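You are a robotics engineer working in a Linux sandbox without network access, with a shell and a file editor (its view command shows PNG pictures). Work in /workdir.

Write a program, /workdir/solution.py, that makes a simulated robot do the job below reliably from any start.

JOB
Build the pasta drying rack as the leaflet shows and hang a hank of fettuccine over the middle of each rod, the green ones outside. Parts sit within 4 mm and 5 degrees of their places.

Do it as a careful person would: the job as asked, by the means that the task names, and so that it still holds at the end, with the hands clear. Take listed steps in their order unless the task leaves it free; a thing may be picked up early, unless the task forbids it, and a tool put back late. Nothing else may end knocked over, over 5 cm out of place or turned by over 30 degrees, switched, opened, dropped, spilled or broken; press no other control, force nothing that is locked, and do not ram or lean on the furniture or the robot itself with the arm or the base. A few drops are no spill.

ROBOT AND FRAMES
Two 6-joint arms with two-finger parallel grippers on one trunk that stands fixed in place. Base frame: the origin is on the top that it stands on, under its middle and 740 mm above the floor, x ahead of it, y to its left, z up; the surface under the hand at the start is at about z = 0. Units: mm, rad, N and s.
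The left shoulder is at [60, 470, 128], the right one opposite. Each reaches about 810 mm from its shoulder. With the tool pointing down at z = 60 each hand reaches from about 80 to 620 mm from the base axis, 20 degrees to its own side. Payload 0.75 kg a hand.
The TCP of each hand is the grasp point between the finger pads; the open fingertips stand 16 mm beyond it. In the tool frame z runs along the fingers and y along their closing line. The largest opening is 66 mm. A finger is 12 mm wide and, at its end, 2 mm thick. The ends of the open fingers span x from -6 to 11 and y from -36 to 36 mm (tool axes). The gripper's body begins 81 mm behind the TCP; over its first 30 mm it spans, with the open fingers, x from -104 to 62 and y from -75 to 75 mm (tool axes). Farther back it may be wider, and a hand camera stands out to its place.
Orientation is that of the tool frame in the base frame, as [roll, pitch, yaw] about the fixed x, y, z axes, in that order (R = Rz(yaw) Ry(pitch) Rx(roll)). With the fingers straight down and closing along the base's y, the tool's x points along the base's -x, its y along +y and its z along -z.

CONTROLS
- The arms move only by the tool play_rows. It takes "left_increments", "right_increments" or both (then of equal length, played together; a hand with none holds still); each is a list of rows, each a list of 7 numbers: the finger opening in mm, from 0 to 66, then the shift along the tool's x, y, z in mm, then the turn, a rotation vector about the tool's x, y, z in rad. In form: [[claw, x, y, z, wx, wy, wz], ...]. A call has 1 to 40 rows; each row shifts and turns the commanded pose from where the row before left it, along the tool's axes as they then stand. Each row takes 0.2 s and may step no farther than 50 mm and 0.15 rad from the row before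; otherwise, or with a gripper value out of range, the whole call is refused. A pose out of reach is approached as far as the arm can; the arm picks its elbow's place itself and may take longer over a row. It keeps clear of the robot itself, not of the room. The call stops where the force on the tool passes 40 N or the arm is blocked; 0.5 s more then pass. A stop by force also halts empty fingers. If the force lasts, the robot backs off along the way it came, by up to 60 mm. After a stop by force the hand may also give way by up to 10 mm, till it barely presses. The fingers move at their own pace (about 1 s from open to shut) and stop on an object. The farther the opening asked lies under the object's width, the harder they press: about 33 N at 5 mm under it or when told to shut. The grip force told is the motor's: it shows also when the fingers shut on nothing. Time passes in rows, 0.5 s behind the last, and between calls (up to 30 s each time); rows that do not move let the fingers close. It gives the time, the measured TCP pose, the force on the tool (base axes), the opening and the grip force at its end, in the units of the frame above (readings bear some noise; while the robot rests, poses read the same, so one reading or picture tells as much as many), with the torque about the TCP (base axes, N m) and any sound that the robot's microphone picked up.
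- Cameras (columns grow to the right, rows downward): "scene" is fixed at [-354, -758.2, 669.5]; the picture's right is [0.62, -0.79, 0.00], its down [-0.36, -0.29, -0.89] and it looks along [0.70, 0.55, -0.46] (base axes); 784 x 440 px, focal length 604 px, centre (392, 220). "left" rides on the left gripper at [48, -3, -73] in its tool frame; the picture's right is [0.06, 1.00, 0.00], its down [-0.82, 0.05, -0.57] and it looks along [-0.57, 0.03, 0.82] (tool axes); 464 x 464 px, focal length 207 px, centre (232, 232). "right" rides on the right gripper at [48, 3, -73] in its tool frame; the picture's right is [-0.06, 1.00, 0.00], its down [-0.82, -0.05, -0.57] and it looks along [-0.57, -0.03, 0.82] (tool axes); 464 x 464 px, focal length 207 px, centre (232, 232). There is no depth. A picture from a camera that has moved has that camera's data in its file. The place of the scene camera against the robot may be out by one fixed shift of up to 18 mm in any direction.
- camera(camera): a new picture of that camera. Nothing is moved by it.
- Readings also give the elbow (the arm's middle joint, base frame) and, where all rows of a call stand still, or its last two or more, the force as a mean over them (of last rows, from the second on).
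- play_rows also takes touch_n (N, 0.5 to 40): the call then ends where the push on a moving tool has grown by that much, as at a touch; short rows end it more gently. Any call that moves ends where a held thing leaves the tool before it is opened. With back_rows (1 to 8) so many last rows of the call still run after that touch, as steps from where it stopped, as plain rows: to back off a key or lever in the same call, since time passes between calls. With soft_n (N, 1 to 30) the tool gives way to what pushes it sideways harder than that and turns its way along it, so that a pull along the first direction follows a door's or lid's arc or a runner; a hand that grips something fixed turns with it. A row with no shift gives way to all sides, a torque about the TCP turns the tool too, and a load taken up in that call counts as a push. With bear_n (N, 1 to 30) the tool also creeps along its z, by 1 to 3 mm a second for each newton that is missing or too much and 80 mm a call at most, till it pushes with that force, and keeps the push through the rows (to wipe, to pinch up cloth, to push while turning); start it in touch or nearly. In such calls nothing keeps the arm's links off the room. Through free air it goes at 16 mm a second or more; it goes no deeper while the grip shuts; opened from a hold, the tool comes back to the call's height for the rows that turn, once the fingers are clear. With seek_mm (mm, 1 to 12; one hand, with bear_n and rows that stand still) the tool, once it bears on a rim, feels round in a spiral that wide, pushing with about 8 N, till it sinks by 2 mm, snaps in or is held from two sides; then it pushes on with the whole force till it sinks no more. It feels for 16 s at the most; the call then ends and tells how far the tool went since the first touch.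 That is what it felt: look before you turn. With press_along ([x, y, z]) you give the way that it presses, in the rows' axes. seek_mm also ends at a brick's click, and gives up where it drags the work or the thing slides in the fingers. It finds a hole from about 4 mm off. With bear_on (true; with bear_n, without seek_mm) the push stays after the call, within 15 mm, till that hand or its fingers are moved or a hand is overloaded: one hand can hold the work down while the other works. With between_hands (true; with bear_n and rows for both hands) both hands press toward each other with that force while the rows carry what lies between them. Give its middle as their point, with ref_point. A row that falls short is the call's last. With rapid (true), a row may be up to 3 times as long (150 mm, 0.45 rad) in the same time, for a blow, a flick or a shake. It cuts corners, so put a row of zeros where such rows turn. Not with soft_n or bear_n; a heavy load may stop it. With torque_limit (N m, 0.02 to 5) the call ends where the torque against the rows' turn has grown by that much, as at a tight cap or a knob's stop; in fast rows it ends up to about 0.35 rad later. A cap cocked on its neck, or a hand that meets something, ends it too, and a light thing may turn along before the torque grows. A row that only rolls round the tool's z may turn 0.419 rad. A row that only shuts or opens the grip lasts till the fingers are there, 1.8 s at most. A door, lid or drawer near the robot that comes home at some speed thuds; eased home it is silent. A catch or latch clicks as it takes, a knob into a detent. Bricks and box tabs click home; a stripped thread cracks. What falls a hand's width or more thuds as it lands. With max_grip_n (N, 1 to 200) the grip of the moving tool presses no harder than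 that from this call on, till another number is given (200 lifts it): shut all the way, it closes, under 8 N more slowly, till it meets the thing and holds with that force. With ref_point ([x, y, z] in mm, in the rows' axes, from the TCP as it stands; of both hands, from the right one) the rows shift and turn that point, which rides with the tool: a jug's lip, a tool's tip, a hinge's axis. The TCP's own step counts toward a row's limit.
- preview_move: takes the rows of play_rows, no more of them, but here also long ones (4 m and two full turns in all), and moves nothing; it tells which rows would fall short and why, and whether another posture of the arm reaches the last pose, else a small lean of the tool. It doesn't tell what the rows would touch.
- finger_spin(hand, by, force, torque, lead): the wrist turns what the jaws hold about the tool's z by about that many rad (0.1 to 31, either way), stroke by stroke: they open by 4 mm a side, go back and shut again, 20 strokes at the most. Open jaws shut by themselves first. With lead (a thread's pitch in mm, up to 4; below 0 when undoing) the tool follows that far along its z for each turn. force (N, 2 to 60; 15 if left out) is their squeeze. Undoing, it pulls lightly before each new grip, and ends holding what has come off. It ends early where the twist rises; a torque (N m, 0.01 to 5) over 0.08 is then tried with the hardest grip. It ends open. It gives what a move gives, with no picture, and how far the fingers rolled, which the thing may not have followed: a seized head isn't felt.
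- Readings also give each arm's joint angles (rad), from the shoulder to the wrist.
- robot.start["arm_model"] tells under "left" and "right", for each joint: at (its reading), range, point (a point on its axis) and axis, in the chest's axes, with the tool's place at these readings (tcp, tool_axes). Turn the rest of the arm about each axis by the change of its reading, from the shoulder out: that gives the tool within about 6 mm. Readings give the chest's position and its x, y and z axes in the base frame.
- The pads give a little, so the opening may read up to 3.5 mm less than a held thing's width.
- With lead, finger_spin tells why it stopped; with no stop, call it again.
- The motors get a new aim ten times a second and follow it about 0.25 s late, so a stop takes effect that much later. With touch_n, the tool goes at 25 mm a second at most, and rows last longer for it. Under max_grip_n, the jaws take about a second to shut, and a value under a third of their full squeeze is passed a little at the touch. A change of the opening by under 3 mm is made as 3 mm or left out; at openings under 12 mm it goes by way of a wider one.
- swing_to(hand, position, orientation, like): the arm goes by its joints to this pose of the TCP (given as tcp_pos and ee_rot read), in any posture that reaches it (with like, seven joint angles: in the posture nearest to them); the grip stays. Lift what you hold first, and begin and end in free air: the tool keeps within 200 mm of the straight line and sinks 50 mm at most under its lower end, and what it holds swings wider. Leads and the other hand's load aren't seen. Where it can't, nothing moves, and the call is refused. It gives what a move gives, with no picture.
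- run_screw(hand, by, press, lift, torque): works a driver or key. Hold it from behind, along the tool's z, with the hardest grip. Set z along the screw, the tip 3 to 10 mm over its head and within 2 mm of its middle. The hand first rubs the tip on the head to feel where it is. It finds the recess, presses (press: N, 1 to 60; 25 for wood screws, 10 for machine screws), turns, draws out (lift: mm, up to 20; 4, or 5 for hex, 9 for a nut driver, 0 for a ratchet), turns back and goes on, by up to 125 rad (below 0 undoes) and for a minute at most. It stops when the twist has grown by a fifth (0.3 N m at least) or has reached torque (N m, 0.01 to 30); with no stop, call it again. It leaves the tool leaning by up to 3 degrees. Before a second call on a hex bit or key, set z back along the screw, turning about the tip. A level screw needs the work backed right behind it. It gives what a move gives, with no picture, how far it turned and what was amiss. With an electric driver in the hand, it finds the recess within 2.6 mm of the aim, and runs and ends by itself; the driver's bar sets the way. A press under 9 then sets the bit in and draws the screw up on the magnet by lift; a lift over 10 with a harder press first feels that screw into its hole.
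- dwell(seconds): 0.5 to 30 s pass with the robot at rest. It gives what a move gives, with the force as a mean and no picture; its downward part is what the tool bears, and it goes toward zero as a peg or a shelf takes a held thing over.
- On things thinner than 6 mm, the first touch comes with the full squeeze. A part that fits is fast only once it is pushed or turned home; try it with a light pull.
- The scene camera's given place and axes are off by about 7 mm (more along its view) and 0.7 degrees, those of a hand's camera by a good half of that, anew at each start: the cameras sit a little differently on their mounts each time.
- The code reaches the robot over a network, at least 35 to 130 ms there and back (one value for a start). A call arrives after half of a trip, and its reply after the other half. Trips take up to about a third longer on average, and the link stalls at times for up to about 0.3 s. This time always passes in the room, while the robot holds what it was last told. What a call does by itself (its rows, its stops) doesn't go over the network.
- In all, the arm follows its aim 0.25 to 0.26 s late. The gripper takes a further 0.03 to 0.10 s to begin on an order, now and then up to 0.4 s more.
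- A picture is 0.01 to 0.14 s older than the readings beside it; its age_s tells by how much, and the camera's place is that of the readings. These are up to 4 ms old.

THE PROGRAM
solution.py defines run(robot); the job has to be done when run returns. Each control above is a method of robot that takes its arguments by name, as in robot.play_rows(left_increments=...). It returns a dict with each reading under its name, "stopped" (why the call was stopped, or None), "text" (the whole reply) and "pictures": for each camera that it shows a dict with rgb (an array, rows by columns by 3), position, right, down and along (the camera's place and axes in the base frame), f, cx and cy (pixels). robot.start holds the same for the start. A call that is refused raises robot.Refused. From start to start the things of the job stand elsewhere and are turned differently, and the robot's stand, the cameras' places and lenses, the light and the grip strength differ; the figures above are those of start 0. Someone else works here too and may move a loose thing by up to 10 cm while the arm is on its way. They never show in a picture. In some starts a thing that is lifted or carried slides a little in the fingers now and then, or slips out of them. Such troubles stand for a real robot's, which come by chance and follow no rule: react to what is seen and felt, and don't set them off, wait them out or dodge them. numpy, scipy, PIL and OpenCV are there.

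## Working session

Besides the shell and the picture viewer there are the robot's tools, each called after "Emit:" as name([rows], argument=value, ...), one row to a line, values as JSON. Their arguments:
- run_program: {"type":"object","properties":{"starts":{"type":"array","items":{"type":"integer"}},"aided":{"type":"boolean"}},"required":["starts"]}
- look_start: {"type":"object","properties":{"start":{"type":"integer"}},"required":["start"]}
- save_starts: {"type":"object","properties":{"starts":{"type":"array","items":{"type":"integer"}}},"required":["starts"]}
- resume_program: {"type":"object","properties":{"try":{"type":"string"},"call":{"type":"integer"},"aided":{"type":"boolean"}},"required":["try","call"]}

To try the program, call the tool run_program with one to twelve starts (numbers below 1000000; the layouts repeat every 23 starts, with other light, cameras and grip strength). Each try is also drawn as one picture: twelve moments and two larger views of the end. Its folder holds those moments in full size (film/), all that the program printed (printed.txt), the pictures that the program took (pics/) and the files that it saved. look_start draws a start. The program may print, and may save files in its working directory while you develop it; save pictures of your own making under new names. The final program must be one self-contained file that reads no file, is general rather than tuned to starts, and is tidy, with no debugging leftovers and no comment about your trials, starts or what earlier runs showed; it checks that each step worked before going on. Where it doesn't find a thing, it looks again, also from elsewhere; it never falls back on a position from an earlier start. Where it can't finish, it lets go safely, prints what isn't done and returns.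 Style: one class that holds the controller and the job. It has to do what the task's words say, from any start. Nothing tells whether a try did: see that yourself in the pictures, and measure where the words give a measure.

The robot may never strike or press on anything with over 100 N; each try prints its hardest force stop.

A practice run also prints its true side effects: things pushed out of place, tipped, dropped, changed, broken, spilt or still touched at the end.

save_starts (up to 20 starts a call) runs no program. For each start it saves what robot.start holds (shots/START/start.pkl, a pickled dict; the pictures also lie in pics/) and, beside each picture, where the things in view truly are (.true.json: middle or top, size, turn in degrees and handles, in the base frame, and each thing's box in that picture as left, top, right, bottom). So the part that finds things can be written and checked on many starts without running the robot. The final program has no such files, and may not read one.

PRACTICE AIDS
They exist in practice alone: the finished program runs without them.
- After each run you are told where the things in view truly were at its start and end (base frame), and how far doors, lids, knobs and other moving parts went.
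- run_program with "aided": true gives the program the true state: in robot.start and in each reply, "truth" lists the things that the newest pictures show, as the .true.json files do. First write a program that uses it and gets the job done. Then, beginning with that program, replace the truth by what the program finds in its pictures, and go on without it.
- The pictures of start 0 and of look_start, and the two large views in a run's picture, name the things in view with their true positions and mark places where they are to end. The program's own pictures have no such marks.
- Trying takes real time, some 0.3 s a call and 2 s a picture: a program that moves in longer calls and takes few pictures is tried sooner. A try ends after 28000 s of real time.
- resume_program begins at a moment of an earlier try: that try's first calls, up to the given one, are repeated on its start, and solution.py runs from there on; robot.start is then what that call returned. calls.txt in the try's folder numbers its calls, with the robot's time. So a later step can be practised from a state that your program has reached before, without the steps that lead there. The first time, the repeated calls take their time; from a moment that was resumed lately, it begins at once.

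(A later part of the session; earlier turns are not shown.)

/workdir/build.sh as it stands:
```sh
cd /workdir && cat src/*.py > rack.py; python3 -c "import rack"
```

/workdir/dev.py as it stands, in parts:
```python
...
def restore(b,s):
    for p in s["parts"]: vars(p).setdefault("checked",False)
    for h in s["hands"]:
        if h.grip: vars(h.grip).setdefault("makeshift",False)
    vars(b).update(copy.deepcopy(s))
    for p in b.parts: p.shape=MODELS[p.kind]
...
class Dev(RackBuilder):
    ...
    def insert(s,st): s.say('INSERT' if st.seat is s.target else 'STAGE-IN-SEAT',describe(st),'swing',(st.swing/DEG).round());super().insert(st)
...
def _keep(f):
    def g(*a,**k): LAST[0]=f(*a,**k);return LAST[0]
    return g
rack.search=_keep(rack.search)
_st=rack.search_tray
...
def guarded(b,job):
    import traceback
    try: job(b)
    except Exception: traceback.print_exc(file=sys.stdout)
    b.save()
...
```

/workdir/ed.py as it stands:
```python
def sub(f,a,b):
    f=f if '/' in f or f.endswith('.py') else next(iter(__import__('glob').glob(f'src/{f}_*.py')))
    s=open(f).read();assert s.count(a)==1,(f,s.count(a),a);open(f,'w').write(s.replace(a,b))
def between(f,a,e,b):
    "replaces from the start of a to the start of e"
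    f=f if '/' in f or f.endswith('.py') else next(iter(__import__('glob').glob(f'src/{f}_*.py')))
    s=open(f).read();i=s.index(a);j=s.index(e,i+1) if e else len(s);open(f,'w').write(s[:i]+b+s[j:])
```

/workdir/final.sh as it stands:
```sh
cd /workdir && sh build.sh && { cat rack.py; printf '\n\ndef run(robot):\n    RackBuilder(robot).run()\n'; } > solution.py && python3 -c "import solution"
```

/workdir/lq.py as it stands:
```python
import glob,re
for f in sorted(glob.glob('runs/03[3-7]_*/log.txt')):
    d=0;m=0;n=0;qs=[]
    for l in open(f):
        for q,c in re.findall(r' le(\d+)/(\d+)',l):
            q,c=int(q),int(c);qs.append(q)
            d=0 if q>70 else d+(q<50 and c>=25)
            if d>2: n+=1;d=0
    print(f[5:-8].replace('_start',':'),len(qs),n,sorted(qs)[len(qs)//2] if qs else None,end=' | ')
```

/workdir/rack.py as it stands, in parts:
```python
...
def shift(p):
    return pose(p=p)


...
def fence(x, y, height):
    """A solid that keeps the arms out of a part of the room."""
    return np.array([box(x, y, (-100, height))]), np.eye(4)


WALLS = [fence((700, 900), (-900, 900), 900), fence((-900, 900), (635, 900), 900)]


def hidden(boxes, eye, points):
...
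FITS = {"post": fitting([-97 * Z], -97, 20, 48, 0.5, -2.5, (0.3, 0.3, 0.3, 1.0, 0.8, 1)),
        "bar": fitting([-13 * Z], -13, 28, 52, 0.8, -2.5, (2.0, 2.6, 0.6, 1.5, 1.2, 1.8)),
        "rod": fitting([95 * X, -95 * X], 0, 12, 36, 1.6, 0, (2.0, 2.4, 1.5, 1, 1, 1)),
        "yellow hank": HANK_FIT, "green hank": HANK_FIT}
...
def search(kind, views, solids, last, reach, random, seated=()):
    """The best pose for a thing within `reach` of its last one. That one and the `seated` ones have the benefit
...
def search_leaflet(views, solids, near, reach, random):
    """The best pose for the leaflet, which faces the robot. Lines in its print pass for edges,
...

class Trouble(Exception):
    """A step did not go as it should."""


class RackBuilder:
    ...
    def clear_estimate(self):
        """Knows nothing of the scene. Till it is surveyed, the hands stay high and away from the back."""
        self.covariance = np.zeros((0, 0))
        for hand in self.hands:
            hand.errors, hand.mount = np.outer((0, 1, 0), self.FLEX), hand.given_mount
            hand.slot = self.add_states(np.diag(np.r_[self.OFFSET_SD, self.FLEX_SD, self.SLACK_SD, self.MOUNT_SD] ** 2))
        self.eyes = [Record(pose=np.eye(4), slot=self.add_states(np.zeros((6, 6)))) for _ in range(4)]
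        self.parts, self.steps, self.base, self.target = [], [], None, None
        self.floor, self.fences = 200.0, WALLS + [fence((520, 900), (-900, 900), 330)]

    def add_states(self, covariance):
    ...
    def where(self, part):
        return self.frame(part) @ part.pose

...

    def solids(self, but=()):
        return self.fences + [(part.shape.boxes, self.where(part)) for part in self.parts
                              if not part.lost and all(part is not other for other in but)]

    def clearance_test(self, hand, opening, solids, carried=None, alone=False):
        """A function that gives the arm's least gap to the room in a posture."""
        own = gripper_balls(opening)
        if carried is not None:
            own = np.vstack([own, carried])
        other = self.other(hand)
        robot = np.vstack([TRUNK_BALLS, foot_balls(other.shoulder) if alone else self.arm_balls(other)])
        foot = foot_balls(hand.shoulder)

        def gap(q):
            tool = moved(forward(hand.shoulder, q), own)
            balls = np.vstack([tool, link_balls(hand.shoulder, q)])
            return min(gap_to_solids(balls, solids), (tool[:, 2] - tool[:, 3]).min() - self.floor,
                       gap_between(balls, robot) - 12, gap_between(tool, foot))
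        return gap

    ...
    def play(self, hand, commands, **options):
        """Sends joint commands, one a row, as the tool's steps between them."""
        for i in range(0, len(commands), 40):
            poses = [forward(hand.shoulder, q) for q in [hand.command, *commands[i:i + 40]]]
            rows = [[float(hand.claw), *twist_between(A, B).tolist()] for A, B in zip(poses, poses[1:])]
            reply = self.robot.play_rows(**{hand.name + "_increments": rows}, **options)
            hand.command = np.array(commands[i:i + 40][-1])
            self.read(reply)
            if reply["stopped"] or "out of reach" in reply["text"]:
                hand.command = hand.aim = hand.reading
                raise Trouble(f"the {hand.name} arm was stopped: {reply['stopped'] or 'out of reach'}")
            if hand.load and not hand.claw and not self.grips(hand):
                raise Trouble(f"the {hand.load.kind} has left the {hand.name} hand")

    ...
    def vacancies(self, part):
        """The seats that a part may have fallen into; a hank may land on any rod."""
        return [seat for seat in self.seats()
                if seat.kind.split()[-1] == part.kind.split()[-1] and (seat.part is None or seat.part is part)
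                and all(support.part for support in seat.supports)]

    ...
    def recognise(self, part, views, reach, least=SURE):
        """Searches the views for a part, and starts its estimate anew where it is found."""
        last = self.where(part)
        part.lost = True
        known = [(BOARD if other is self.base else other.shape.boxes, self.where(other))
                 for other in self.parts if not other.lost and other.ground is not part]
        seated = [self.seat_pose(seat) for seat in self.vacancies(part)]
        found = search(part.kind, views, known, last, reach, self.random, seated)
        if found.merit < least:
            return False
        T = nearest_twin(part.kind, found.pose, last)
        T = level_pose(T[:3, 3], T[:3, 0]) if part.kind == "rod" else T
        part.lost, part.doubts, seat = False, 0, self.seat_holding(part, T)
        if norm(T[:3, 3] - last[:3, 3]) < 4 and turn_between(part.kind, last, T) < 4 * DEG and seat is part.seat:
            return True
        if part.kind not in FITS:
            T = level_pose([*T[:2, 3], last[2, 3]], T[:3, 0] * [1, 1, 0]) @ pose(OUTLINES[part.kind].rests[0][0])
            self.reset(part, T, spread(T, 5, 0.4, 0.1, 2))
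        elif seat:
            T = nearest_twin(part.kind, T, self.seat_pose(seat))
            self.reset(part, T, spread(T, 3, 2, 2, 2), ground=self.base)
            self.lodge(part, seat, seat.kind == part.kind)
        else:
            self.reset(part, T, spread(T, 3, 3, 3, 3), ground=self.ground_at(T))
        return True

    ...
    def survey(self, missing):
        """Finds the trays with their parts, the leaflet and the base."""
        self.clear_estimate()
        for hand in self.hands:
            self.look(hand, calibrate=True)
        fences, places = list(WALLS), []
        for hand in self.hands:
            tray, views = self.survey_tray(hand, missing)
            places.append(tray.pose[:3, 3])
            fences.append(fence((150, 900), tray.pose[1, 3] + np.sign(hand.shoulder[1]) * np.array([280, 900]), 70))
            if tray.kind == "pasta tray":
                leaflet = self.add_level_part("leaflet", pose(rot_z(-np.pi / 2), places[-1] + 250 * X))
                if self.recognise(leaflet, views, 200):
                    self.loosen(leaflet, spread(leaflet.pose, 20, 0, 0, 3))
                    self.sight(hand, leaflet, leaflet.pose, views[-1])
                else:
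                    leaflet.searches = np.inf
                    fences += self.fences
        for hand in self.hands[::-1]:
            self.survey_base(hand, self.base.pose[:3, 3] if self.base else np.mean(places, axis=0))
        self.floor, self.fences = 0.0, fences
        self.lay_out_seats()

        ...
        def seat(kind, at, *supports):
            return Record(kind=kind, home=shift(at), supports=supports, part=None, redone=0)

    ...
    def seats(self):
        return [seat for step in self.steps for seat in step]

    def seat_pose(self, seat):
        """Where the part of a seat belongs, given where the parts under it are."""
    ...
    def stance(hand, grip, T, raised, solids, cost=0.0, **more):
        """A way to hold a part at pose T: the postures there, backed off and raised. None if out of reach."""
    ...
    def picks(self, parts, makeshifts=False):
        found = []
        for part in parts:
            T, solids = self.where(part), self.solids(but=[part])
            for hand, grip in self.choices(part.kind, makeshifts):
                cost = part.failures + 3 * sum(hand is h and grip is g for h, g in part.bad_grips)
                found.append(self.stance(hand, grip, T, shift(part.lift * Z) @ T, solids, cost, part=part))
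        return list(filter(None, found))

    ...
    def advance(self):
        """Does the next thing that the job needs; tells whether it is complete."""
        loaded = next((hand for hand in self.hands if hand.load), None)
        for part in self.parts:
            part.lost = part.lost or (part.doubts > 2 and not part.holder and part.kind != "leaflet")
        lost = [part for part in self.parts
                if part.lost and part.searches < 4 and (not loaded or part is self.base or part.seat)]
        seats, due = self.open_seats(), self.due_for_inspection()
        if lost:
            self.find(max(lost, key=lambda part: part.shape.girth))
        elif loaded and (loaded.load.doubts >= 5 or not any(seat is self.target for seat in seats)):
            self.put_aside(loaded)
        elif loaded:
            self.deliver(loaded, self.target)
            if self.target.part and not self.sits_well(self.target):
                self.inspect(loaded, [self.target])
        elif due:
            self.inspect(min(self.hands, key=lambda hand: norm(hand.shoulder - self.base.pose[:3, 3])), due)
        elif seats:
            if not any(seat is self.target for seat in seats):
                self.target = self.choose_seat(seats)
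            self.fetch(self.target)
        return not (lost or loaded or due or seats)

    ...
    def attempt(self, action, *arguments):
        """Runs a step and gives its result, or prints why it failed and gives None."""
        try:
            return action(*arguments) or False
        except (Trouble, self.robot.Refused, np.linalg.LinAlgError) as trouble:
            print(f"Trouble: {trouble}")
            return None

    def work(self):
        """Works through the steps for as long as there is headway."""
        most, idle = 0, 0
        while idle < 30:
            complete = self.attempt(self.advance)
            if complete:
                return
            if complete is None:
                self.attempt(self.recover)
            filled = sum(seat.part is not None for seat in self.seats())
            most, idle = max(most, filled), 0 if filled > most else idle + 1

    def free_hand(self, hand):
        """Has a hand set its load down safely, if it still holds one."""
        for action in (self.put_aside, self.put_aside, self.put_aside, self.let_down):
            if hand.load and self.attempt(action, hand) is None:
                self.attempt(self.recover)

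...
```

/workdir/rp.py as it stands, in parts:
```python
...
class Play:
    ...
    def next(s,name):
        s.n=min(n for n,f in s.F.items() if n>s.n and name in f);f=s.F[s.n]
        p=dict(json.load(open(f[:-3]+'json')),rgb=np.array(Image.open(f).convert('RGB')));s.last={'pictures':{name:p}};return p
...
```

```bash
cd /workdir && cp -r src src_037 && cat > p.py <<'E'
from ed import *
sub('a','''WALLS = [fence((700, 900), (-900, 900), 900), fence((-900, 900), (635, 900), 900)]
''','''WALLS = [fence((700, 900), (-900, 900), 900), fence((-900, 900), (635, 900), 900)]
BACK_OF_TABLE = fence((520, 900), (-900, 900), 330)
''')
sub('d','''        self.floor, self.fences = 200.0, WALLS + [fence((520, 900), (-900, 900), 330)]
''','''        self.floor, self.fences, self.patience = 200.0, WALLS, PATIENCE
''')
sub('d','''class Trouble(Exception):''','''PATIENCE = 30  # steps that may pass without headway; a bump counts as five more


class Trouble(Exception):''')
between('d','''    def solids(self, but=()):''','''    def clearance_test(''','''    def solids(self, but=()):
        """What the arms keep clear of; while the leaflet's place is unsure, that is all the back of the table."""
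        known = [part for part in self.parts if not part.lost]
        back = [] if self.steps and any(part.kind == "leaflet" for part in known) else [BACK_OF_TABLE]
        return self.fences + back + [(part.shape.boxes, self.where(part)) for part in known
                                     if all(part is not other for other in but)]

''')
sub('d','''                hand.command = hand.aim = hand.reading
                raise''','''                hand.command = hand.aim = hand.reading
                self.patience -= 5 * any(word in (reply["stopped"] or "") for word in ("force", "blocked"))
                raise''')
sub('e','''        seated = [self.seat_pose(seat) for seat in self.vacancies(part)]
        found = search(part.kind, views, known, last, reach, self.random, seated)
''','''        seated = [self.seat_pose(seat) for seat in self.vacancies(part)]
        found = (search_leaflet(views, known, last[:3, 3], reach, self.random) if part.kind == "leaflet"
                 else search(part.kind, views, known, last, reach, self.random, seated))
''')
sub('e','''            return True
        if part.kind not in FITS:''','''            return True
        part.bad_grips = []
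        if part.kind not in FITS:''')
sub('e','''views, 200):
                    self.loosen''','''views, 130):
                    self.loosen''')
sub('e','''                else:
                    leaflet.searches = np.inf
                    fences += self.fences
''','')
sub('g',''' and not part.holder and part.kind != "leaflet")''',''' and not part.holder)''')
between('g','''        most, idle = 0, 0''','''    def free_hand''','''        most = 0
        while self.patience > 0:
            complete = self.attempt(self.advance)
            if complete:
                return
            if complete is None:
                self.attempt(self.recover)
            filled = sum(seat.part is not None for seat in self.seats())
            most, self.patience = max(most, filled), PATIENCE if filled > most else self.patience - 1

''')
sub('f','''                cost = part.failures + 3 * sum(hand is h and grip is g for h, g in part.bad_grips)
                found.append(self.stance(hand, grip, T, shift(part.lift * Z) @ T, solids, cost, part=part))
''','''                failed = sum(hand is h and grip is g for h, g in part.bad_grips)
                if failed < 3:
                    raised, cost = shift(part.lift * Z) @ T, part.failures + 3 * failed
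                    found.append(self.stance(hand, grip, T, raised, solids, cost, part=part))
''')
sub('dev.py','''rack.search=_keep(rack.search)''','''rack.search=_keep(rack.search);rack.search_leaflet=_keep(rack.search_leaflet)''')
sub('dev.py','''    for p in s["parts"]: vars(p).setdefault("checked",False)''','''    s.setdefault("patience",30)
    for p in s["parts"]: vars(p).setdefault("checked",False)''')
E
python3 p.py && sh build.sh && python3 -c "import dev" && awk 'length>120' rack.py; cat solution.py
```

```text
import sys;sys.path.insert(0,'/workdir')
from dev import *
def run(robot): guarded(Dev(robot),full)
```

```bash
cd /workdir && cat > solution.py <<'E'
import sys;sys.path.insert(0,'/workdir')
from dev import *
class L(Dev):
    def survey(s,*a):
        super().survey(*a)
        n=os.path.getsize('/workdir/counter');open('/workdir/counter','a').write('x')
        p=next(p for p in s.parts if p.kind=='leaflet');mode=n%3;print('mode',mode)
        if mode==1: p.lost=True;p.pose=shift((30,50,0))@p.pose
        if mode==2: p.pose=shift((110,-50,0))@p.pose
def run(robot): guarded(L(robot),full)
E
: > counter
```

```text
(no output)
```

Emit:
run_program(starts=[236,259,234,233,243,257], aided=true)

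```text
start 236: the program ran to its end; ended at 1052 s after 576 calls; force stops 0; side effects: none; picture: runs/038_start236/film.png
truly, at the start (base frame, mm): drying rack base middle [247.0, -60.0, 12.0], turned -169.0 degrees; rack post middle [417.0, 265.0, 101.0], turned -90.0 degrees; notched arm middle [325.0, -247.0, 17.0], turned -92.0 degrees; rack post middle [417.0, 170.0, 101.0], turned -90.0 degrees; notched arm middle [322.0, -327.0, 17.0], turned 80.0 degrees; drying rod middle [230.0, 245.0, 22.0], turned -90.0 degrees; spinach fettuccine hank middle [229.0, -391.0, 59.0], turned -92.0 degrees; drying rod middle [273.0, 245.0, 22.0], turned -90.0 degrees; egg fettuccine hank middle [289.0, -394.0, 59.0], turned -92.0 degrees; drying rod middle [316.0, 245.0, 22.0], turned -90.0 degrees; egg fettuccine hank middle [490.0, -405.0, 35.0], turned -92.0 degrees; drying rod middle [359.0, 245.0, 22.0], turned -90.0 degrees; spinach fettuccine hank middle [349.0, -396.0, 59.0], turned -92.0 degrees; pasta tray middle [321.0, -335.0, 12.0], turned -92.0 degrees; leaflet middle [615.0, -326.0, 133.0], turned -91.0 degrees; rod tray middle [325.0, 245.0, 11.0], turned -90.0 degrees
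truly, at the end (base frame, mm): drying rack base middle [247.0, -59.0, 12.0], turned -169.0 degrees; rack post middle [341.0, -41.0, 101.0], turned -79.0 degrees; notched arm middle [154.0, -76.0, 182.0], turned -169.0 degrees; rack post middle [154.0, -76.0, 101.0], turned -79.0 degrees; notched arm middle [340.0, -41.0, 182.0], turned -169.0 degrees; drying rod middle [254.0, -88.0, 189.0], turned 11.0 degrees; spinach fettuccine hank middle [264.0, -137.0, 143.0], turned 11.0 degrees; drying rod middle [263.0, -137.0, 189.0], turned 11.0 degrees; egg fettuccine hank middle [253.0, -89.0, 143.0], turned 11.0 degrees; drying rod middle [241.0, -29.0, 189.0], turned 11.0 degrees; egg fettuccine hank middle [242.0, -29.0, 143.0], turned 11.0 degrees; drying rod middle [233.0, 20.0, 189.0], turned 11.0 degrees; spinach fettuccine hank middle [232.0, 20.0, 143.0], turned 11.0 degrees; pasta tray middle [321.0, -335.0, 12.0], turned -92.0 degrees; rod tray middle [325.0, 245.0, 11.0], turned -90.0 degrees; leaflet middle [654.0, -334.0, 133.0], turned -90.0 degrees
mode 2
35 find yellow hank
141 Trouble: the bar is not where it was
143 find bar
  !! 164 play_rows stopped in row 9 (right hand): the held thing left the tool; the commanded pose is now the measured one []
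164 Trouble: the right arm was stopped: stopped in row 9 (right hand): the held thing left the tool; the commanded pose is now the measured one
168 find bar
358 Trouble: the fingers have missed the yellow hank
361 find yellow hank
373 find leaflet
389 setdown yellow hank
543 adjust yellow hank
The rack is built and the pasta hangs on it.
JUDGE ro1/0/0 ro1/0/0 ro1/0/0 ro1/0/0 ye1/0/0 ye1/0/0 ba1/0/0 ba0/0/0 po1/0/0 po1/0/0 gr2/0/0 gr1/0/0

start 259: the program ran to its end; ended at 803 s after 499 calls; force stops 0; side effects: none; picture: runs/038_start259/film.png
truly, at the start (base frame, mm): drying rack base middle [247.0, -60.0, 12.0], turned -169.0 degrees; rack post middle [417.0, 265.0, 101.0], turned -90.0 degrees; notched arm middle [325.0, -247.0, 17.0], turned -92.0 degrees; rack post middle [417.0, 170.0, 101.0], turned -90.0 degrees; notched arm middle [322.0, -327.0, 17.0], turned 80.0 degrees; drying rod middle [230.0, 245.0, 22.0], turned -90.0 degrees; spinach fettuccine hank middle [229.0, -391.0, 59.0], turned -92.0 degrees; drying rod middle [273.0, 245.0, 22.0], turned -90.0 degrees; egg fettuccine hank middle [288.0, -394.0, 59.0], turned -92.0 degrees; drying rod middle [316.0, 245.0, 22.0], turned -90.0 degrees; egg fettuccine hank middle [490.0, -405.0, 35.0], turned -92.0 degrees; drying rod middle [359.0, 245.0, 22.0], turned -90.0 degrees; spinach fettuccine hank middle [348.0, -396.0, 59.0], turned -92.0 degrees; pasta tray middle [321.0, -335.0, 12.0], turned -92.0 degrees; rod tray middle [325.0, 245.0, 11.0], turned -90.0 degrees; leaflet middle [614.0, -326.0, 133.0], turned -91.0 degrees
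truly, at the end (base frame, mm): drying rack base middle [247.0, -60.0, 12.0], turned -169.0 degrees; rack post middle [340.0, -41.0, 101.0], turned -78.0 degrees; notched arm middle [340.0, -41.0, 182.0], turned 12.0 degrees; rack post middle [154.0, -78.0, 101.0], turned -78.0 degrees; notched arm middle [154.0, -78.0, 182.0], turned 12.0 degrees; drying rod middle [241.0, -30.0, 189.0], turned 11.0 degrees; spinach fettuccine hank middle [263.0, -138.0, 143.0], turned 11.0 degrees; drying rod middle [253.0, -89.0, 189.0], turned 11.0 degrees; egg fettuccine hank middle [240.0, -30.0, 143.0], turned 11.0 degrees; drying rod middle [230.0, 19.0, 189.0], turned -169.0 degrees; egg fettuccine hank middle [253.0, -89.0, 143.0], turned 11.0 degrees; drying rod middle [263.0, -138.0, 189.0], turned -169.0 degrees; spinach fettuccine hank middle [230.0, 19.0, 143.0], turned -169.0 degrees; pasta tray middle [321.0, -335.0, 12.0], turned -93.0 degrees; rod tray middle [324.0, 245.0, 11.0], turned -90.0 degrees; leaflet middle [624.0, -327.0, 133.0], turned -90.0 degrees
mode 1
35 find leaflet
42 find yellow hank
225 adjust rod
312 setdown yellow hank
469 adjust yellow hank
The rack is built and the pasta hangs on it.
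JUDGE ro1/0/0 ro1/0/0 ro2/0/0 ro1/0/0 ye1/0/0 ye1/0/0 ba1/1/0 ba0/1/0 po1/1/0 po0/1/0 gr1/0/0 gr2/0/0

start 234: the program ran to its end; ended at 720 s after 437 calls; force stops 0; side effects: none; picture: runs/038_start234/film.png
truly, at the start (base frame, mm): drying rack base middle [253.0, -48.0, 12.0], turned 76.0 degrees; rack post middle [417.0, 265.0, 101.0], turned -90.0 degrees; notched arm middle [325.0, -247.0, 17.0], turned -90.0 degrees; rack post middle [417.0, 170.0, 101.0], turned -90.0 degrees; notched arm middle [325.0, -307.0, 17.0], turned -90.0 degrees; drying rod middle [230.0, 245.0, 22.0], turned -90.0 degrees; spinach fettuccine hank middle [235.0, -395.0, 59.0], turned -90.0 degrees; drying rod middle [273.0, 245.0, 22.0], turned -90.0 degrees; egg fettuccine hank middle [295.0, -395.0, 59.0], turned -90.0 degrees; drying rod middle [316.0, 245.0, 22.0], turned -90.0 degrees; egg fettuccine hank middle [495.0, -415.0, 38.0], turned 90.0 degrees; drying rod middle [359.0, 245.0, 22.0], turned -90.0 degrees; spinach fettuccine hank middle [355.0, -395.0, 59.0], turned -90.0 degrees; rod tray middle [325.0, 245.0, 11.0], turned -90.0 degrees; pasta tray middle [325.0, -335.0, 12.0], turned -90.0 degrees; leaflet middle [611.0, -333.0, 133.0], turned -88.0 degrees
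truly, at the end (base frame, mm): drying rack base middle [253.0, -48.0, 12.0], turned 75.0 degrees; rack post middle [229.0, -140.0, 101.0], turned -104.0 degrees; notched arm middle [230.0, -140.0, 182.0], turned 75.0 degrees; rack post middle [277.0, 44.0, 101.0], turned -104.0 degrees; notched arm middle [277.0, 44.0, 182.0], turned 75.0 degrees; drying rod middle [282.0, -57.0, 189.0], turned 76.0 degrees; spinach fettuccine hank middle [332.0, -69.0, 143.0], turned 75.0 degrees; drying rod middle [224.0, -42.0, 189.0], turned 76.0 degrees; egg fettuccine hank middle [282.0, -57.0, 143.0], turned 76.0 degrees; drying rod middle [176.0, -28.0, 189.0], turned 75.0 degrees; egg fettuccine hank middle [224.0, -41.0, 143.0], turned -104.0 degrees; drying rod middle [331.0, -70.0, 189.0], turned 75.0 degrees; spinach fettuccine hank middle [176.0, -29.0, 143.0], turned -105.0 degrees; pasta tray middle [325.0, -335.0, 12.0], turned -90.0 degrees; rod tray middle [325.0, 245.0, 11.0], turned -90.0 degrees; leaflet middle [613.0, -333.0, 133.0], turned -88.0 degrees
mode 1
33 find leaflet
40 find yellow hank
282 setdown yellow hank
The rack is built and the pasta hangs on it.
JUDGE ro1/1/0 ro2/1/0 ro1/0/0 ro1/0/0 ye1/1/0 ye1/1/0 ba2/0/0 ba1/0/0 po1/1/0 po1/1/0 gr2/0/1 gr2/0/0

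start 233: the program ran to its end; ended at 712 s after 440 calls; force stops 0; side effects: none; picture: runs/038_start233/film.png
truly, at the start (base frame, mm): drying rack base middle [290.0, -84.0, 12.0], turned 155.0 degrees; rack post middle [417.0, 215.0, 101.0], turned -90.0 degrees; notched arm middle [326.0, -297.0, 17.0], turned -92.0 degrees; rack post middle [417.0, 120.0, 101.0], turned -90.0 degrees; notched arm middle [324.0, -357.0, 17.0], turned -92.0 degrees; drying rod middle [230.0, 195.0, 22.0], turned -90.0 degrees; spinach fettuccine hank middle [231.0, -442.0, 59.0], turned -93.0 degrees; drying rod middle [273.0, 195.0, 22.0], turned -90.0 degrees; egg fettuccine hank middle [291.0, -444.0, 59.0], turned -92.0 degrees; drying rod middle [316.0, 195.0, 22.0], turned -90.0 degrees; egg fettuccine hank middle [411.0, -448.0, 59.0], turned -92.0 degrees; drying rod middle [359.0, 195.0, 22.0], turned -90.0 degrees; spinach fettuccine hank middle [351.0, -446.0, 59.0], turned -92.0 degrees; pasta tray middle [323.0, -385.0, 12.0], turned -92.0 degrees; leaflet middle [610.0, -430.0, 133.0], turned -90.0 degrees; rod tray middle [325.0, 195.0, 11.0], turned -90.0 degrees
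truly, at the end (base frame, mm): drying rack base middle [290.0, -84.0, 12.0], turned 155.0 degrees; rack post middle [204.0, -44.0, 101.0], turned -115.0 degrees; notched arm middle [376.0, -123.0, 182.0], turned -25.0 degrees; rack post middle [376.0, -124.0, 101.0], turned 155.0 degrees; notched arm middle [204.0, -44.0, 182.0], turned 155.0 degrees; drying rod middle [303.0, -57.0, 189.0], turned -25.0 degrees; spinach fettuccine hank middle [324.0, -12.0, 143.0], turned -25.0 degrees; drying rod middle [279.0, -112.0, 189.0], turned -25.0 degrees; egg fettuccine hank middle [302.0, -57.0, 143.0], turned 155.0 degrees; drying rod middle [325.0, -12.0, 189.0], turned 155.0 degrees; egg fettuccine hank middle [279.0, -112.0, 143.0], turned -25.0 degrees; drying rod middle [255.0, -155.0, 189.0], turned -25.0 degrees; spinach fettuccine hank middle [256.0, -155.0, 143.0], turned 155.0 degrees; pasta tray middle [323.0, -385.0, 12.0], turned -92.0 degrees; leaflet middle [610.0, -430.0, 133.0], turned -90.0 degrees; rod tray middle [325.0, 195.0, 11.0], turned -90.0 degrees
mode 2
262 adjust rod
The rack is built and the pasta hangs on it.
JUDGE ro0/0/0 ro2/0/0 ro1/0/0 ro2/0/0 ye1/0/0 ye2/0/0 ba1/0/0 ba0/0/0 po0/0/0 po0/0/0 gr1/0/0 gr2/0/0

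start 243: the program ran to its end; ended at 808 s after 516 calls; force stops 0; side effects: none; picture: runs/038_start243/film.png
truly, at the start (base frame, mm): drying rack base middle [367.0, -34.0, 12.0], turned -16.0 degrees; rack post middle [415.0, 278.0, 101.0], turned -85.0 degrees; notched arm middle [325.0, -247.0, 17.0], turned -90.0 degrees; rack post middle [423.0, 183.0, 101.0], turned -85.0 degrees; notched arm middle [325.0, -307.0, 17.0], turned -90.0 degrees; drying rod middle [230.0, 242.0, 22.0], turned -85.0 degrees; spinach fettuccine hank middle [235.0, -395.0, 59.0], turned -90.0 degrees; drying rod middle [273.0, 246.0, 22.0], turned -85.0 degrees; egg fettuccine hank middle [295.0, -395.0, 59.0], turned -90.0 degrees; drying rod middle [316.0, 249.0, 22.0], turned -85.0 degrees; egg fettuccine hank middle [493.0, -396.0, 39.0], turned -90.0 degrees; drying rod middle [359.0, 253.0, 22.0], turned -85.0 degrees; spinach fettuccine hank middle [355.0, -395.0, 59.0], turned -90.0 degrees; rod tray middle [325.0, 250.0, 11.0], turned -85.0 degrees; pasta tray middle [325.0, -335.0, 12.0], turned -90.0 degrees; leaflet middle [610.0, -380.0, 133.0], turned -90.0 degrees
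truly, at the end (base frame, mm): drying rack base middle [368.0, -34.0, 12.0], turned -16.0 degrees; rack post middle [276.0, -9.0, 101.0], turned -106.0 degrees; notched arm middle [277.0, -8.0, 182.0], turned 164.0 degrees; rack post middle [459.0, -60.0, 101.0], turned -106.0 degrees; notched arm middle [459.0, -60.0, 182.0], turned 164.0 degrees; drying rod middle [359.0, -63.0, 189.0], turned 164.0 degrees; spinach fettuccine hank middle [345.0, -111.0, 143.0], turned -16.0 degrees; drying rod middle [378.0, -5.0, 189.0], turned -16.0 degrees; egg fettuccine hank middle [377.0, -5.0, 143.0], turned -16.0 degrees; drying rod middle [388.0, 44.0, 189.0], turned 164.0 degrees; egg fettuccine hank middle [359.0, -63.0, 143.0], turned 164.0 degrees; drying rod middle [345.0, -111.0, 189.0], turned 164.0 degrees; spinach fettuccine hank middle [388.0, 43.0, 143.0], turned -16.0 degrees; pasta tray middle [325.0, -335.0, 12.0], turned -90.0 degrees; rod tray middle [325.0, 250.0, 11.0], turned -85.0 degrees; leaflet middle [611.0, -380.0, 133.0], turned -90.0 degrees
mode 0
35 find yellow hank
54 Trouble: the post has shifted in the fingers
306 redo
346 setdown yellow hank
The rack is built and the pasta hangs on it.
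JUDGE ro1/0/0 ro2/0/0 ro2/0/0 ro1/0/0 ye1/0/0 ye1/0/0 ba0/0/0 ba0/0/0 po1/0/0 po0/0/0 gr1/0/0 gr2/0/0

start 257: the program ran to its end; ended at 862 s after 552 calls; force stops 0; side effects: none; picture: runs/038_start257/film.png
truly, at the start (base frame, mm): drying rack base middle [253.0, -48.0, 12.0], turned 75.0 degrees; rack post middle [417.0, 265.0, 101.0], turned -90.0 degrees; notched arm middle [325.0, -247.0, 17.0], turned -90.0 degrees; rack post middle [417.0, 170.0, 101.0], turned -90.0 degrees; notched arm middle [325.0, -307.0, 17.0], turned -90.0 degrees; drying rod middle [230.0, 245.0, 22.0], turned -90.0 degrees; spinach fettuccine hank middle [235.0, -395.0, 59.0], turned -90.0 degrees; drying rod middle [273.0, 245.0, 22.0], turned -90.0 degrees; egg fettuccine hank middle [295.0, -395.0, 59.0], turned -90.0 degrees; drying rod middle [316.0, 245.0, 22.0], turned -90.0 degrees; egg fettuccine hank middle [495.0, -415.0, 38.0], turned 90.0 degrees; drying rod middle [359.0, 245.0, 22.0], turned -90.0 degrees; spinach fettuccine hank middle [355.0, -395.0, 59.0], turned -90.0 degrees; pasta tray middle [325.0, -335.0, 12.0], turned -90.0 degrees; rod tray middle [325.0, 245.0, 11.0], turned -90.0 degrees; leaflet middle [611.0, -333.0, 133.0], turned -88.0 degrees
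truly, at the end (base frame, mm): drying rack base middle [253.0, -48.0, 12.0], turned 76.0 degrees; rack post middle [229.0, -140.0, 101.0], turned -104.0 degrees; notched arm middle [229.0, -140.0, 182.0], turned 76.0 degrees; rack post middle [277.0, 44.0, 101.0], turned -104.0 degrees; notched arm middle [277.0, 44.0, 182.0], turned 76.0 degrees; drying rod middle [282.0, -55.0, 189.0], turned 76.0 degrees; spinach fettuccine hank middle [175.0, -27.0, 143.0], turned 76.0 degrees; drying rod middle [224.0, -41.0, 189.0], turned 75.0 degrees; egg fettuccine hank middle [281.0, -57.0, 143.0], turned 75.0 degrees; drying rod middle [175.0, -27.0, 189.0], turned 76.0 degrees; egg fettuccine hank middle [223.0, -42.0, 143.0], turned -105.0 degrees; drying rod middle [331.0, -69.0, 189.0], turned 75.0 degrees; spinach fettuccine hank middle [331.0, -69.0, 143.0], turned 75.0 degrees; pasta tray middle [325.0, -335.0, 12.0], turned -90.0 degrees; rod tray middle [325.0, 245.0, 11.0], turned -90.0 degrees; leaflet middle [614.0, -333.0, 133.0], turned -88.0 degrees
mode 0
33 find yellow hank
269 adjust rod
295 adjust rod
321 adjust rod
347 adjust rod
383 setdown yellow hank
502 setdown green hank
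The rack is built and the pasta hangs on it.
JUDGE ro0/0/0 ro0/1/0 ro2/0/0 ro2/1/0 ye2/1/0 ye2/1/0 ba1/0/0 ba1/0/0 po1/0/0 po1/0/0 gr2/0/0 gr2/1/0
```

```bash
cd /workdir && sed -i 's/if d>2/if d>0/; s/03\[3-7\]/03[0-8]/' lq.py && python3 lq.py | tr '|' '\n' | awk '$3>0'; grep -n " le[0-9]\|leaflet\|PICK yellow\|TROUBLE" runs/038_start236/log.txt | sed -n 1,40p | cut -c1-170; grep -n " le[0-9]\|leaflet\|PICK yellow\|TROUBLE" runs/038_start259/log.txt | sed -n 1,60p | cut -c1-170
```

```text
 032:144 62 1 100 
 037:236 54 53 22 
 038:236 30 6 93 
26:22   recognise leaflet 130 True 1.32/0.86 (594,-328,133 y-91 t32)
27:24   look r le100/20 pa100/15 ba98/17
29:28   look r le94/78 pa94/44 ba93/141 ba89/99
35:38   look r ba100/31 le37/76 pa98/70 ba89/104 ba96/97 gr100/29 ye98/20
36:40   look r pa92/48 ba90/80 gr92/37 gr91/29 ye89/34 le47/58
37:42   look r pa91/68 ba91/48 ba93/59 gr97/32 gr95/31 ye98/32 le58/35
40:46   look r pa100/44 ba89/59 ba89/71 gr100/15 ye94/53 le37/15
121:141 TROUBLE the bar is not where it was
127:153   look r pa92/53 ba95/85 ba85/47 po96/29 gr93/35 gr97/39 ye89/71 ye96/49 le41/19
137:164 TROUBLE the right arm was stopped: stopped in row 9 (right hand): the held thing left the tool; the commanded pose is now the measured one
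144:178   look r ba98/74 pa100/60 ba95/104 ba92/51 po99/31 po92/12 gr86/25 gr96/38 ye98/32 ye83/41 le42/25
149:182   look r pa100/50 ba92/302 gr87/60 ye95/17 le60/27
150:184   look r pa99/28 ba90/334 gr91/73 ye92/16 le75/27
281:349 PICK yellow hank r w50 l8f c3.0+0.0 at [ 483. -408.   34.] t 689.9 cpu 187
282:351   look r ye53/65 le45/25
284:351      truth leaflet [640.0, -337.0, 133.0] -88.0 0
285:353   look r ye47/72 le27/23
286:353      truth leaflet [649.0, -337.0, 135.0] -88.0 2
287:358 TROUBLE the fingers have missed the yellow hank
289:365   look r pa100/39 le14/75
291:365      truth leaflet [654.0, -334.0, 133.0] -90.0 0
292:367   look r pa81/61 gr99/40 ye88/45 le30/72
293:369   look r pa100/38 gr83/55 ye98/27 le56/88
296:373   look r pa100/39 ro96/16 ro88/32 ba88/22 po100/14 gr96/24 gr96/38 ye89/27 ye85/60 le50/15
299:373 FIND leaflet (702,-382,133 y-92 t30)
303:380   recognise leaflet 130 True 1.36/0.87 (628,-342,131 y-89 t31)
305:380 PICK yellow hank r w50M l13 c0.4+0.1 at [ 489. -410.   16.] t 774.0 cpu 218
306:382   look r le91/14 pa100/25 ye100/57
311:391   look r le94/55 pa99/17 ye*97/61
315:397   look r le93/78 pa100/42 ye100/58
317:397 PICK yellow hank r w22 l16 c0.3+0.0 at [ 283. -396.   59.] t 807.9 cpu 222
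335:420   look r ba94/53 le100/15 pa100/45 ro87/32 ro100/24 ro90/20 ba95/30 ye*79/52 ye100/19
340:425   look r ba91/53 le100/15 ro100/12 pa100/46 ro90/35 ro98/21 ro98/17 ba91/37 ye*82/49
345:430 PICK yellow hank r w50 l33 c4.0+1.4 at [ 325. -269.   19.] t 847.7 cpu 227
378:472   look r ba99/38 le100/18 pa88/92 ba82/13 po89/52 gr94/43 gr88/58 ye100/27
413:518   look l le100/37 pa97/16 ro85/91 ro92/89 ba95/42 ba90/80 po82/31 gr*93/50 ye93/51
416:521   look l le100/36 pa95/14 ro89/90 ro93/89 ba96/39 ba86/87 po84/32 gr*85/51 ye95/50
424:529   look r le100/45 pa100/55 ro82/30 ba96/31 gr*85/43 ye87/53
425:530   look l le100/33 ro82/94 ro91/73 ba93/42 ba89/77 po86/34 gr*86/38 ye95/54
428:533   look r le100/25 pa100/55 ro85/35 ba91/33 gr*90/48 ye84/56
26:22   recognise leaflet 130 True 1.30/0.87 (592,-340,134 y-93 t31)
27:24   look r le100/19 pa97/18 ba90/32
34:35 FIND leaflet (622,-285,133 y-92 t30)
38:42   recognise leaflet 130 True 1.25/0.82 (590,-334,134 y-93 t30)
41:44   look r ba90/48 le89/67 pa96/71 ba79/110 ba92/100 gr97/26 ye91/25
42:46   look r le95/62 pa98/48 ba85/20 ba82/128 gr88/43 gr83/33 ye83/37
43:48   look r le94/105 pa87/61 ba91/40 ba92/51 gr97/40 gr77/33 ye71/36
46:50   look r le100/24 pa87/51 ba79/62 ba87/60 ye92/50
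79:90   look l ba94/71 le100/31 pa100/18 ba93/14 po*93/128
82:94   look l ba98/77 le100/23 pa100/22 ba99/22 po*92/128
92:104   look l ba100/65 le100/15 po*87/122
94:108   look l ba97/75 le100/23 pa100/23 ba100/18 ba87/23 po93/102 gr94/18 ye91/16
98:114   look r ba98/99 le100/13 pa99/18 ro85/15 ro97/22 ro98/20 ba82/48 po78/40 po78/74
130:157   look r ba88/32 le100/12 ro100/26 pa100/36 ro65/34 ro77/43 ro83/48 ba*83/220 po90/40
137:164   look r ba100/25 le100/20 ro100/26 pa100/33 ro54/26 ro72/38 ro81/44 ba*80/217 po87/41
139:168   look r ba98/34 le99/56 ro94/39 pa100/36 ro74/39 ro78/45 ro88/37 ba83/266 po89/30
211:261   look l ba95/61 le100/17 pa98/21 ro*94/48 ro96/50 ba92/13 gr85/49 gr85/38 ye83/41
213:263   look l ba99/55 le100/17 pa99/20 ro*92/48 ro100/44 ba85/15 gr87/50 gr87/40 ye81/42
218:268   look l ba100/48 le100/16 pa100/16 ro*98/48 ro100/35 ba98/24 gr89/48 gr86/40 ye82/42
221:271   look l ba100/46 le100/12 pa98/20 ro*95/43 ro100/33 ba90/35 gr89/42 gr86/36 ye88/38
222:274   look l ba95/73 le93/54 pa95/27 ro95/80 ro99/53 ba90/57 po99/12 gr88/47 gr85/37 ye86/41
245:302   look r ba77/65 le100/23 ro83/76 ro79/82 ro83/66 ro89/69 ba75/85 ba80/85 po96/19
247:302 PICK yellow hank r w50 l7 c2.9+1.6 at [ 480. -409.   37.] t 526.0 cpu 125
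248:304   look r le100/41 ye98/67
249:306   look r le100/34 ye99/73
250:312   look r le100/31 ye*97/73
252:312      truth leaflet [624.0, -327.0, 133.0] -90.0 0
255:314   look r ba86/13 le100/21 ro95/35 po78/86 ye*93/71
259:320   look r ba81/52 le100/32 po80/64 ye96/69
261:320 PICK yellow hank r w22 l1 c0.3+0.0 at [ 461. -129.   54.] t 560.1 cpu 130
262:322   look r ba80/17 le99/54 pa100/30 ye92/56
263:324   look r le98/37 pa97/25 ye91/50
264:328   look r ba92/12 le100/30 pa100/28 ye*77/47
279:343   look r ba93/67 le100/12 pa99/26 ro100/20 ro83/42 ro99/30 ba73/50 po61/19 ye*86/44
284:348   look r ba95/67 le100/12 pa100/27 ro100/14 ro90/41 ro100/22 ba73/51 po61/27 ye*88/42
286:352   look r ba97/70 le100/40 ro99/15 pa95/19 ro78/44 ro86/65 ro86/19 ro92/57 ba68/66 po65/25 po81/14 gr98/13 ye84/55
289:353 PICK yellow hank r w22 l2 c0.1+0.1 at [ 283. -401.   57.] t 599.2 cpu 135
322:397   look r ba78/26 le96/22 pa86/23 ro75/62 ro78/57 ro77/69 ro79/74 ba78/91 ba70/125 po79/14 po64/17 ye75/28 ye89/27
358:441   look r ba76/19 le96/43 pa95/59 ro86/29 ro71/31 ro87/13 ro67/21 ba86/22 gr*81/53 gr95/27 ye86/42 ye89/32
359:443   look l le100/27 pa99/18 ro88/94 ro97/93 ba93/77 ba93/36 po96/15 gr*87/53 ye98/51
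361:445   look r ba99/19 le92/43 pa95/59 ro83/26 ro69/29 ro68/14 ro64/22 ba92/23 gr*84/53 gr94/26 ye85/42 ye90/32
362:446   look l le100/28 pa98/18 ro87/92 ro98/92 ba97/78 ba99/36 po100/15 gr*80/56 ye99/52
370:454   look r le100/26 pa96/42 ro93/15 ro68/33 ba88/34 gr*81/45 ye83/40
371:455   look l le100/28 pa97/13 ro86/91 ro95/70 ba97/78 ba98/37 po99/19 gr*89/34 ye97/53
375:459   look r le100/25 pa96/49 ro93/14 ro80/33 ba91/32 gr*82/44 ye79/40
376:460   look l le100/29 pa96/13 ro86/93 ro92/70 ba96/83 ba92/38 po98/19 gr*89/34 ye95/53
377:463   look r ba86/15 le96/37 pa100/52 ro83/35 ro69/54 ba72/41 gr93/61 ye90/44 ye88/36
379:464   look l le100/28 pa95/15 ro87/93 ro97/71 ba96/85 ba94/38 po84/18 gr89/38 ye95/56
384:469 PICK yellow hank r w22 l1 c0.6+3.2 at [238. -33. 143.] t 762.8 cpu 152
402:495   look r ba81/26 le100/19 ro78/63 ro76/61 ro74/54 ro82/52 ba77/84 ba75/97 po86/20 gr86/34 gr97/21 ye91/31 ye87/35
```

```bash
cd /workdir && cat > p.py <<'E'
from ed import *
sub('g','''(part.doubts > 2 and not part.holder)''','''(part.doubts > (0 if part.kind == "leaflet" else 2) and not part.holder)''')
E
python3 p.py; sh build.sh; grep -n "INSPECT\|ADJUST\|END\|PICK\|INSERT\|truth drying rod\|truth notch\|truth drying rack" runs/038_start257/log.txt | sed -n 12,70p | cut -c1-260
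```

```text
119:140 INSERT r w47 l15 c0.5+0.0 at [ 225. -141.  183.] swing [0. 0.]
135:158 END [ 0.4  0.  -0.6 -0.1 -0.1  0.1] (225,-140,182 y-105 t0)
138:163 INSPECT [ 0.1 -0.2  0.1  0.   1.3  0.2] [-0.2 -0.1  0.1 -0.1 -0.1  0.1]
139:163 PICK rod l w12 l15 c0.1+0.6 at [356. 245.  22.] t 318.5 cpu 90
144:171 INSERT l w12 l33 c0.3+0.0 at [327. -70. 189.] swing [0. 0.]
158:188 END [ 0.6  0.4  0.9 -0.   0.2  0.4] (327,-70,190 y-105 t0)
159:188 PICK rod l w12 l30f c0.4+0.6 at [314. 245.  22.] t 358.0 cpu 96
164:197 INSERT l w12 l34f c0.4+0.0 at [171. -29. 189.] swing [0. 0.]
178:214 END [-1.5 -0.4 -0.8 -0.2  0.2  0. ] (172,-26,188 y-105 t0)
179:214 PICK rod l w12 l15 c0.2+0.7 at [270. 245.  22.] t 401.2 cpu 101
184:222 INSERT l w12 l14 c0.4+0.0 at [220. -40. 189.] swing [0. 0.]
198:239 END [-0.7 -0.4  0.4  0.  -0.5 -0.1] (220,-41,190 y-105 t1)
199:239 PICK rod l w12 l15f c0.3+0.7 at [227. 245.  21.] t 434.6 cpu 105
204:247 INSERT l w12 l21f c0.3+0.0 at [278. -57. 189.] swing [0. 0.]
218:264 END [-1.2 -0.2 -0.7 -0.3 -0.5 -0.1] (278,-54,189 y-105 t1)
221:269 ADJUST [ 2.8 -0.2  0.3  0.2  0.1 -0. ]
222:269 PICK rod r w12 l15 c0.2+0.0 at [219. -44. 190.] t 480.6 cpu 109
234:285      truth drying rod [176.0, -28.0, 187.0] 75.0 21
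238:290 END [-1.  -0.2  0.7  0.   0.2  0.3] (220,-39,190 y-105 t0)
239:290 INSPECT [ 2.  -0.3 -0.5 -0.3  0.5 -0.2] [-1.  -0.2  0.7  0.   0.2  0.3] [ 1.5 -0.5  0.7 -0.1  0.1  0.3] [-0.   0.7  0.6 -0.1 -0.   0.1]
242:295 ADJUST [-2.7 -0.1  0.5  0.1 -0.2  0.1]
243:295 PICK rod r w12 l15 c0.2+0.0 at [221. -38. 190.] t 510.3 cpu 113
258:316 END [-0.5 -0.7  0.7 -0.1 -0.4  0. ] (220,-39,190 y-105 t0)
259:316 INSPECT [ 2.  -0.1 -0.4 -0.4 -0.1  0. ] [-0.5 -0.7  0.7 -0.1 -0.4  0. ] [ 1.7 -0.4  0.5  0.1  0.1  0.1] [ 0.2  0.7  0.5 -0.  -0.1 -0.1]
262:321 ADJUST [ 2.6 -0.2 -0.1 -0.4 -0.1  0. ]
263:321 PICK rod r w12 l21 c0.3+0.3 at [171. -30. 189.] t 540.2 cpu 117
278:342 END [-0.3 -0.2 -0.3  0.4  0.1  0.2] (172,-27,189 y-105 t0)
279:342 INSPECT [-0.3 -0.2 -0.3  0.4  0.1  0.2] [ 0.2 -0.7  0.9 -0.1 -0.1 -0. ] [ 1.6 -1.2  1.   0.3  0.1  0.5] [ 0.5  0.6  0.4  0.  -0.   0.1]
282:347 ADJUST [ 2.5 -0.3  0.5  0.3 -0.1  0.1]
283:347 PICK rod r w12 l15 c0.1+0.0 at [277. -58. 190.] t 571.3 cpu 121
298:368 END [ 0.6 -0.5  0.5  0.2  0.3  0.4] (277,-56,189 y-105 t0)
299:368 INSPECT [-0.6 -0.2 -0.1  0.2  0.1  0. ] [ 0.2 -0.5  0.4 -0.1 -0.1  0.2] [ 0.6 -0.5  0.5  0.2  0.3  0.4] [ 1.6  0.6  0.3 -0.1  0.1  0.3]
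302:373 INSPECT [ 1.5  0.   0.1  0.3  0.3 -0.4] [ 0.5 -0.5  0.4 -0.1 -0.1  0.1] [-0.6 -0.5  0.6  0.5 -0.1  0.2] [ 0.8  0.4  0.4  0.  -0.1  0.1]
303:373 PICK yellow hank r w50 l9 c2.9+1.1 at [ 487. -417.   39.] t 600.6 cpu 129
316:391 PICK yellow hank r w22 l15 c0.0+0.0 at [ 467. -169.   55.] t 632.9 cpu 134
321:399 INSERT r w22 l14 c0.2+1.3 at [219. -41. 143.] swing [0. 0.]
343:423 END [-1.   0.4 -0.4  0.   0.9  1.1] (220,-40,143 y-104 t1)
344:423 PICK yellow hank r w22 l15 c0.0+0.1 at [ 290. -396.   60.] t 672.6 cpu 138
349:431 INSERT r w22 l16 c0.1+0.6 at [278. -55. 143.] swing [0. 0.]
363:446      truth drying rod [281.0, -54.0, 189.0] 76.0 23
373:456 END [ 0.3 -0.5 -0.2 -0.1  0.4  0.1] (277,-55,142 y-104 t1)
376:461 INSPECT [ 1.2 -0.   0.3 -0.  -0.1  0.1] [ 0.4 -0.6  0.5  0.2 -0.1 -0. ] [-0.6 -0.6  0.8  0.7  0.2  0.2] [ 1.2  0.4  0.5 -0.   0.2  0.3] [ 0.7 -0.3 -0.5 -0.2  0.1 -0.7] [ 0.7 -0.1 -0.9 -0.1  0.6 -0.2]
377:461 PICK green hank r w22 l15 c0.3+0.0 at [ 350. -396.   59.] t 728.9 cpu 144
382:469 INSERT r w22 l15 c0.7+0.8 at [326. -69. 143.] swing [0. 0.]
404:494 END [-0.4 -0.  -0.9 -0.   0.9  0.5] (327,-69,142 y-104 t1)
405:494 PICK green hank r w22 l30 c0.2+0.0 at [ 230. -396.   59.] t 770.2 cpu 151
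417:510 PICK green hank r w50 l60f c3.2+0.0 at [ 292. -345.   59.] t 800.9 cpu 156
422:518 INSERT r w50 l50f c8.8+3.4 at [179. -31. 153.] swing [35. 10.]
444:543 END [-0.8 -0.4 -1.  -0.3 -0.4  1.1] (172,-27,143 y-103 t1)
447:548 INSPECT [-0.9 -0.4  0.8  0.9  0.1  0.1] [ 0.4 -0.4  0.9  0.1  0.3  0. ] [-0.8 -0.6  0.9  0.6  0.   0. ] [ 0.8  0.4  0.6 -0.6 -0.3  0.1] [ 1.1  0.3 -0.6  0.2 -0.4 -0.2] [ 1.6 -0.2 -0.7 -0.5 -0.  -0.2] [-0.7 -0.2 -1.1  0.   0.2  0.1] [ 0.2 -0.1 -0.9  0.2
```

```bash
cd /workdir && sh final.sh && cp solution.py solution_039.py && wc -l solution.py && awk 'length>120' solution.py; python3 -m pyflakes solution.py 2>&1 | head; cat jd.py
```

```text
2279 solution.py
python3.13: No module named pyflakes
"lines: start bx by yaw | posts | bars | rods | yellow | green  (x y pairs)"
import sys,numpy as np
H=[[(95,0)],[(95,0)],[(0,30),(0,80)],[(0,30)],[(0,80)]]
for l in sys.stdin:
    if not l.strip(): continue
    g=[np.array(p.split(),float) for p in l.split('|')];s,bx,by,a=g[0];a=np.radians(a);R=np.array([[np.cos(a),np.sin(a)],[-np.sin(a),np.cos(a)]])
    P=[(p.reshape(-1,2)-[bx,by])@R.T for p in g[1:]]
    E=[[min(np.linalg.norm(np.abs(q)-h) for h in hs) for q in p] for p,hs in zip(P,H)]
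    onrod=[np.linalg.norm(P[2]-q,axis=1).min() for q in np.vstack(P[3:])]
    print(int(s),*[n+' '+' '.join('%.1f'%e for e in es)+' |' for n,es in zip(('post','bar','rod','yellow','green','hank-rod'),E+[onrod])],'max %.1f'%max(sum(E,onrod)))
```

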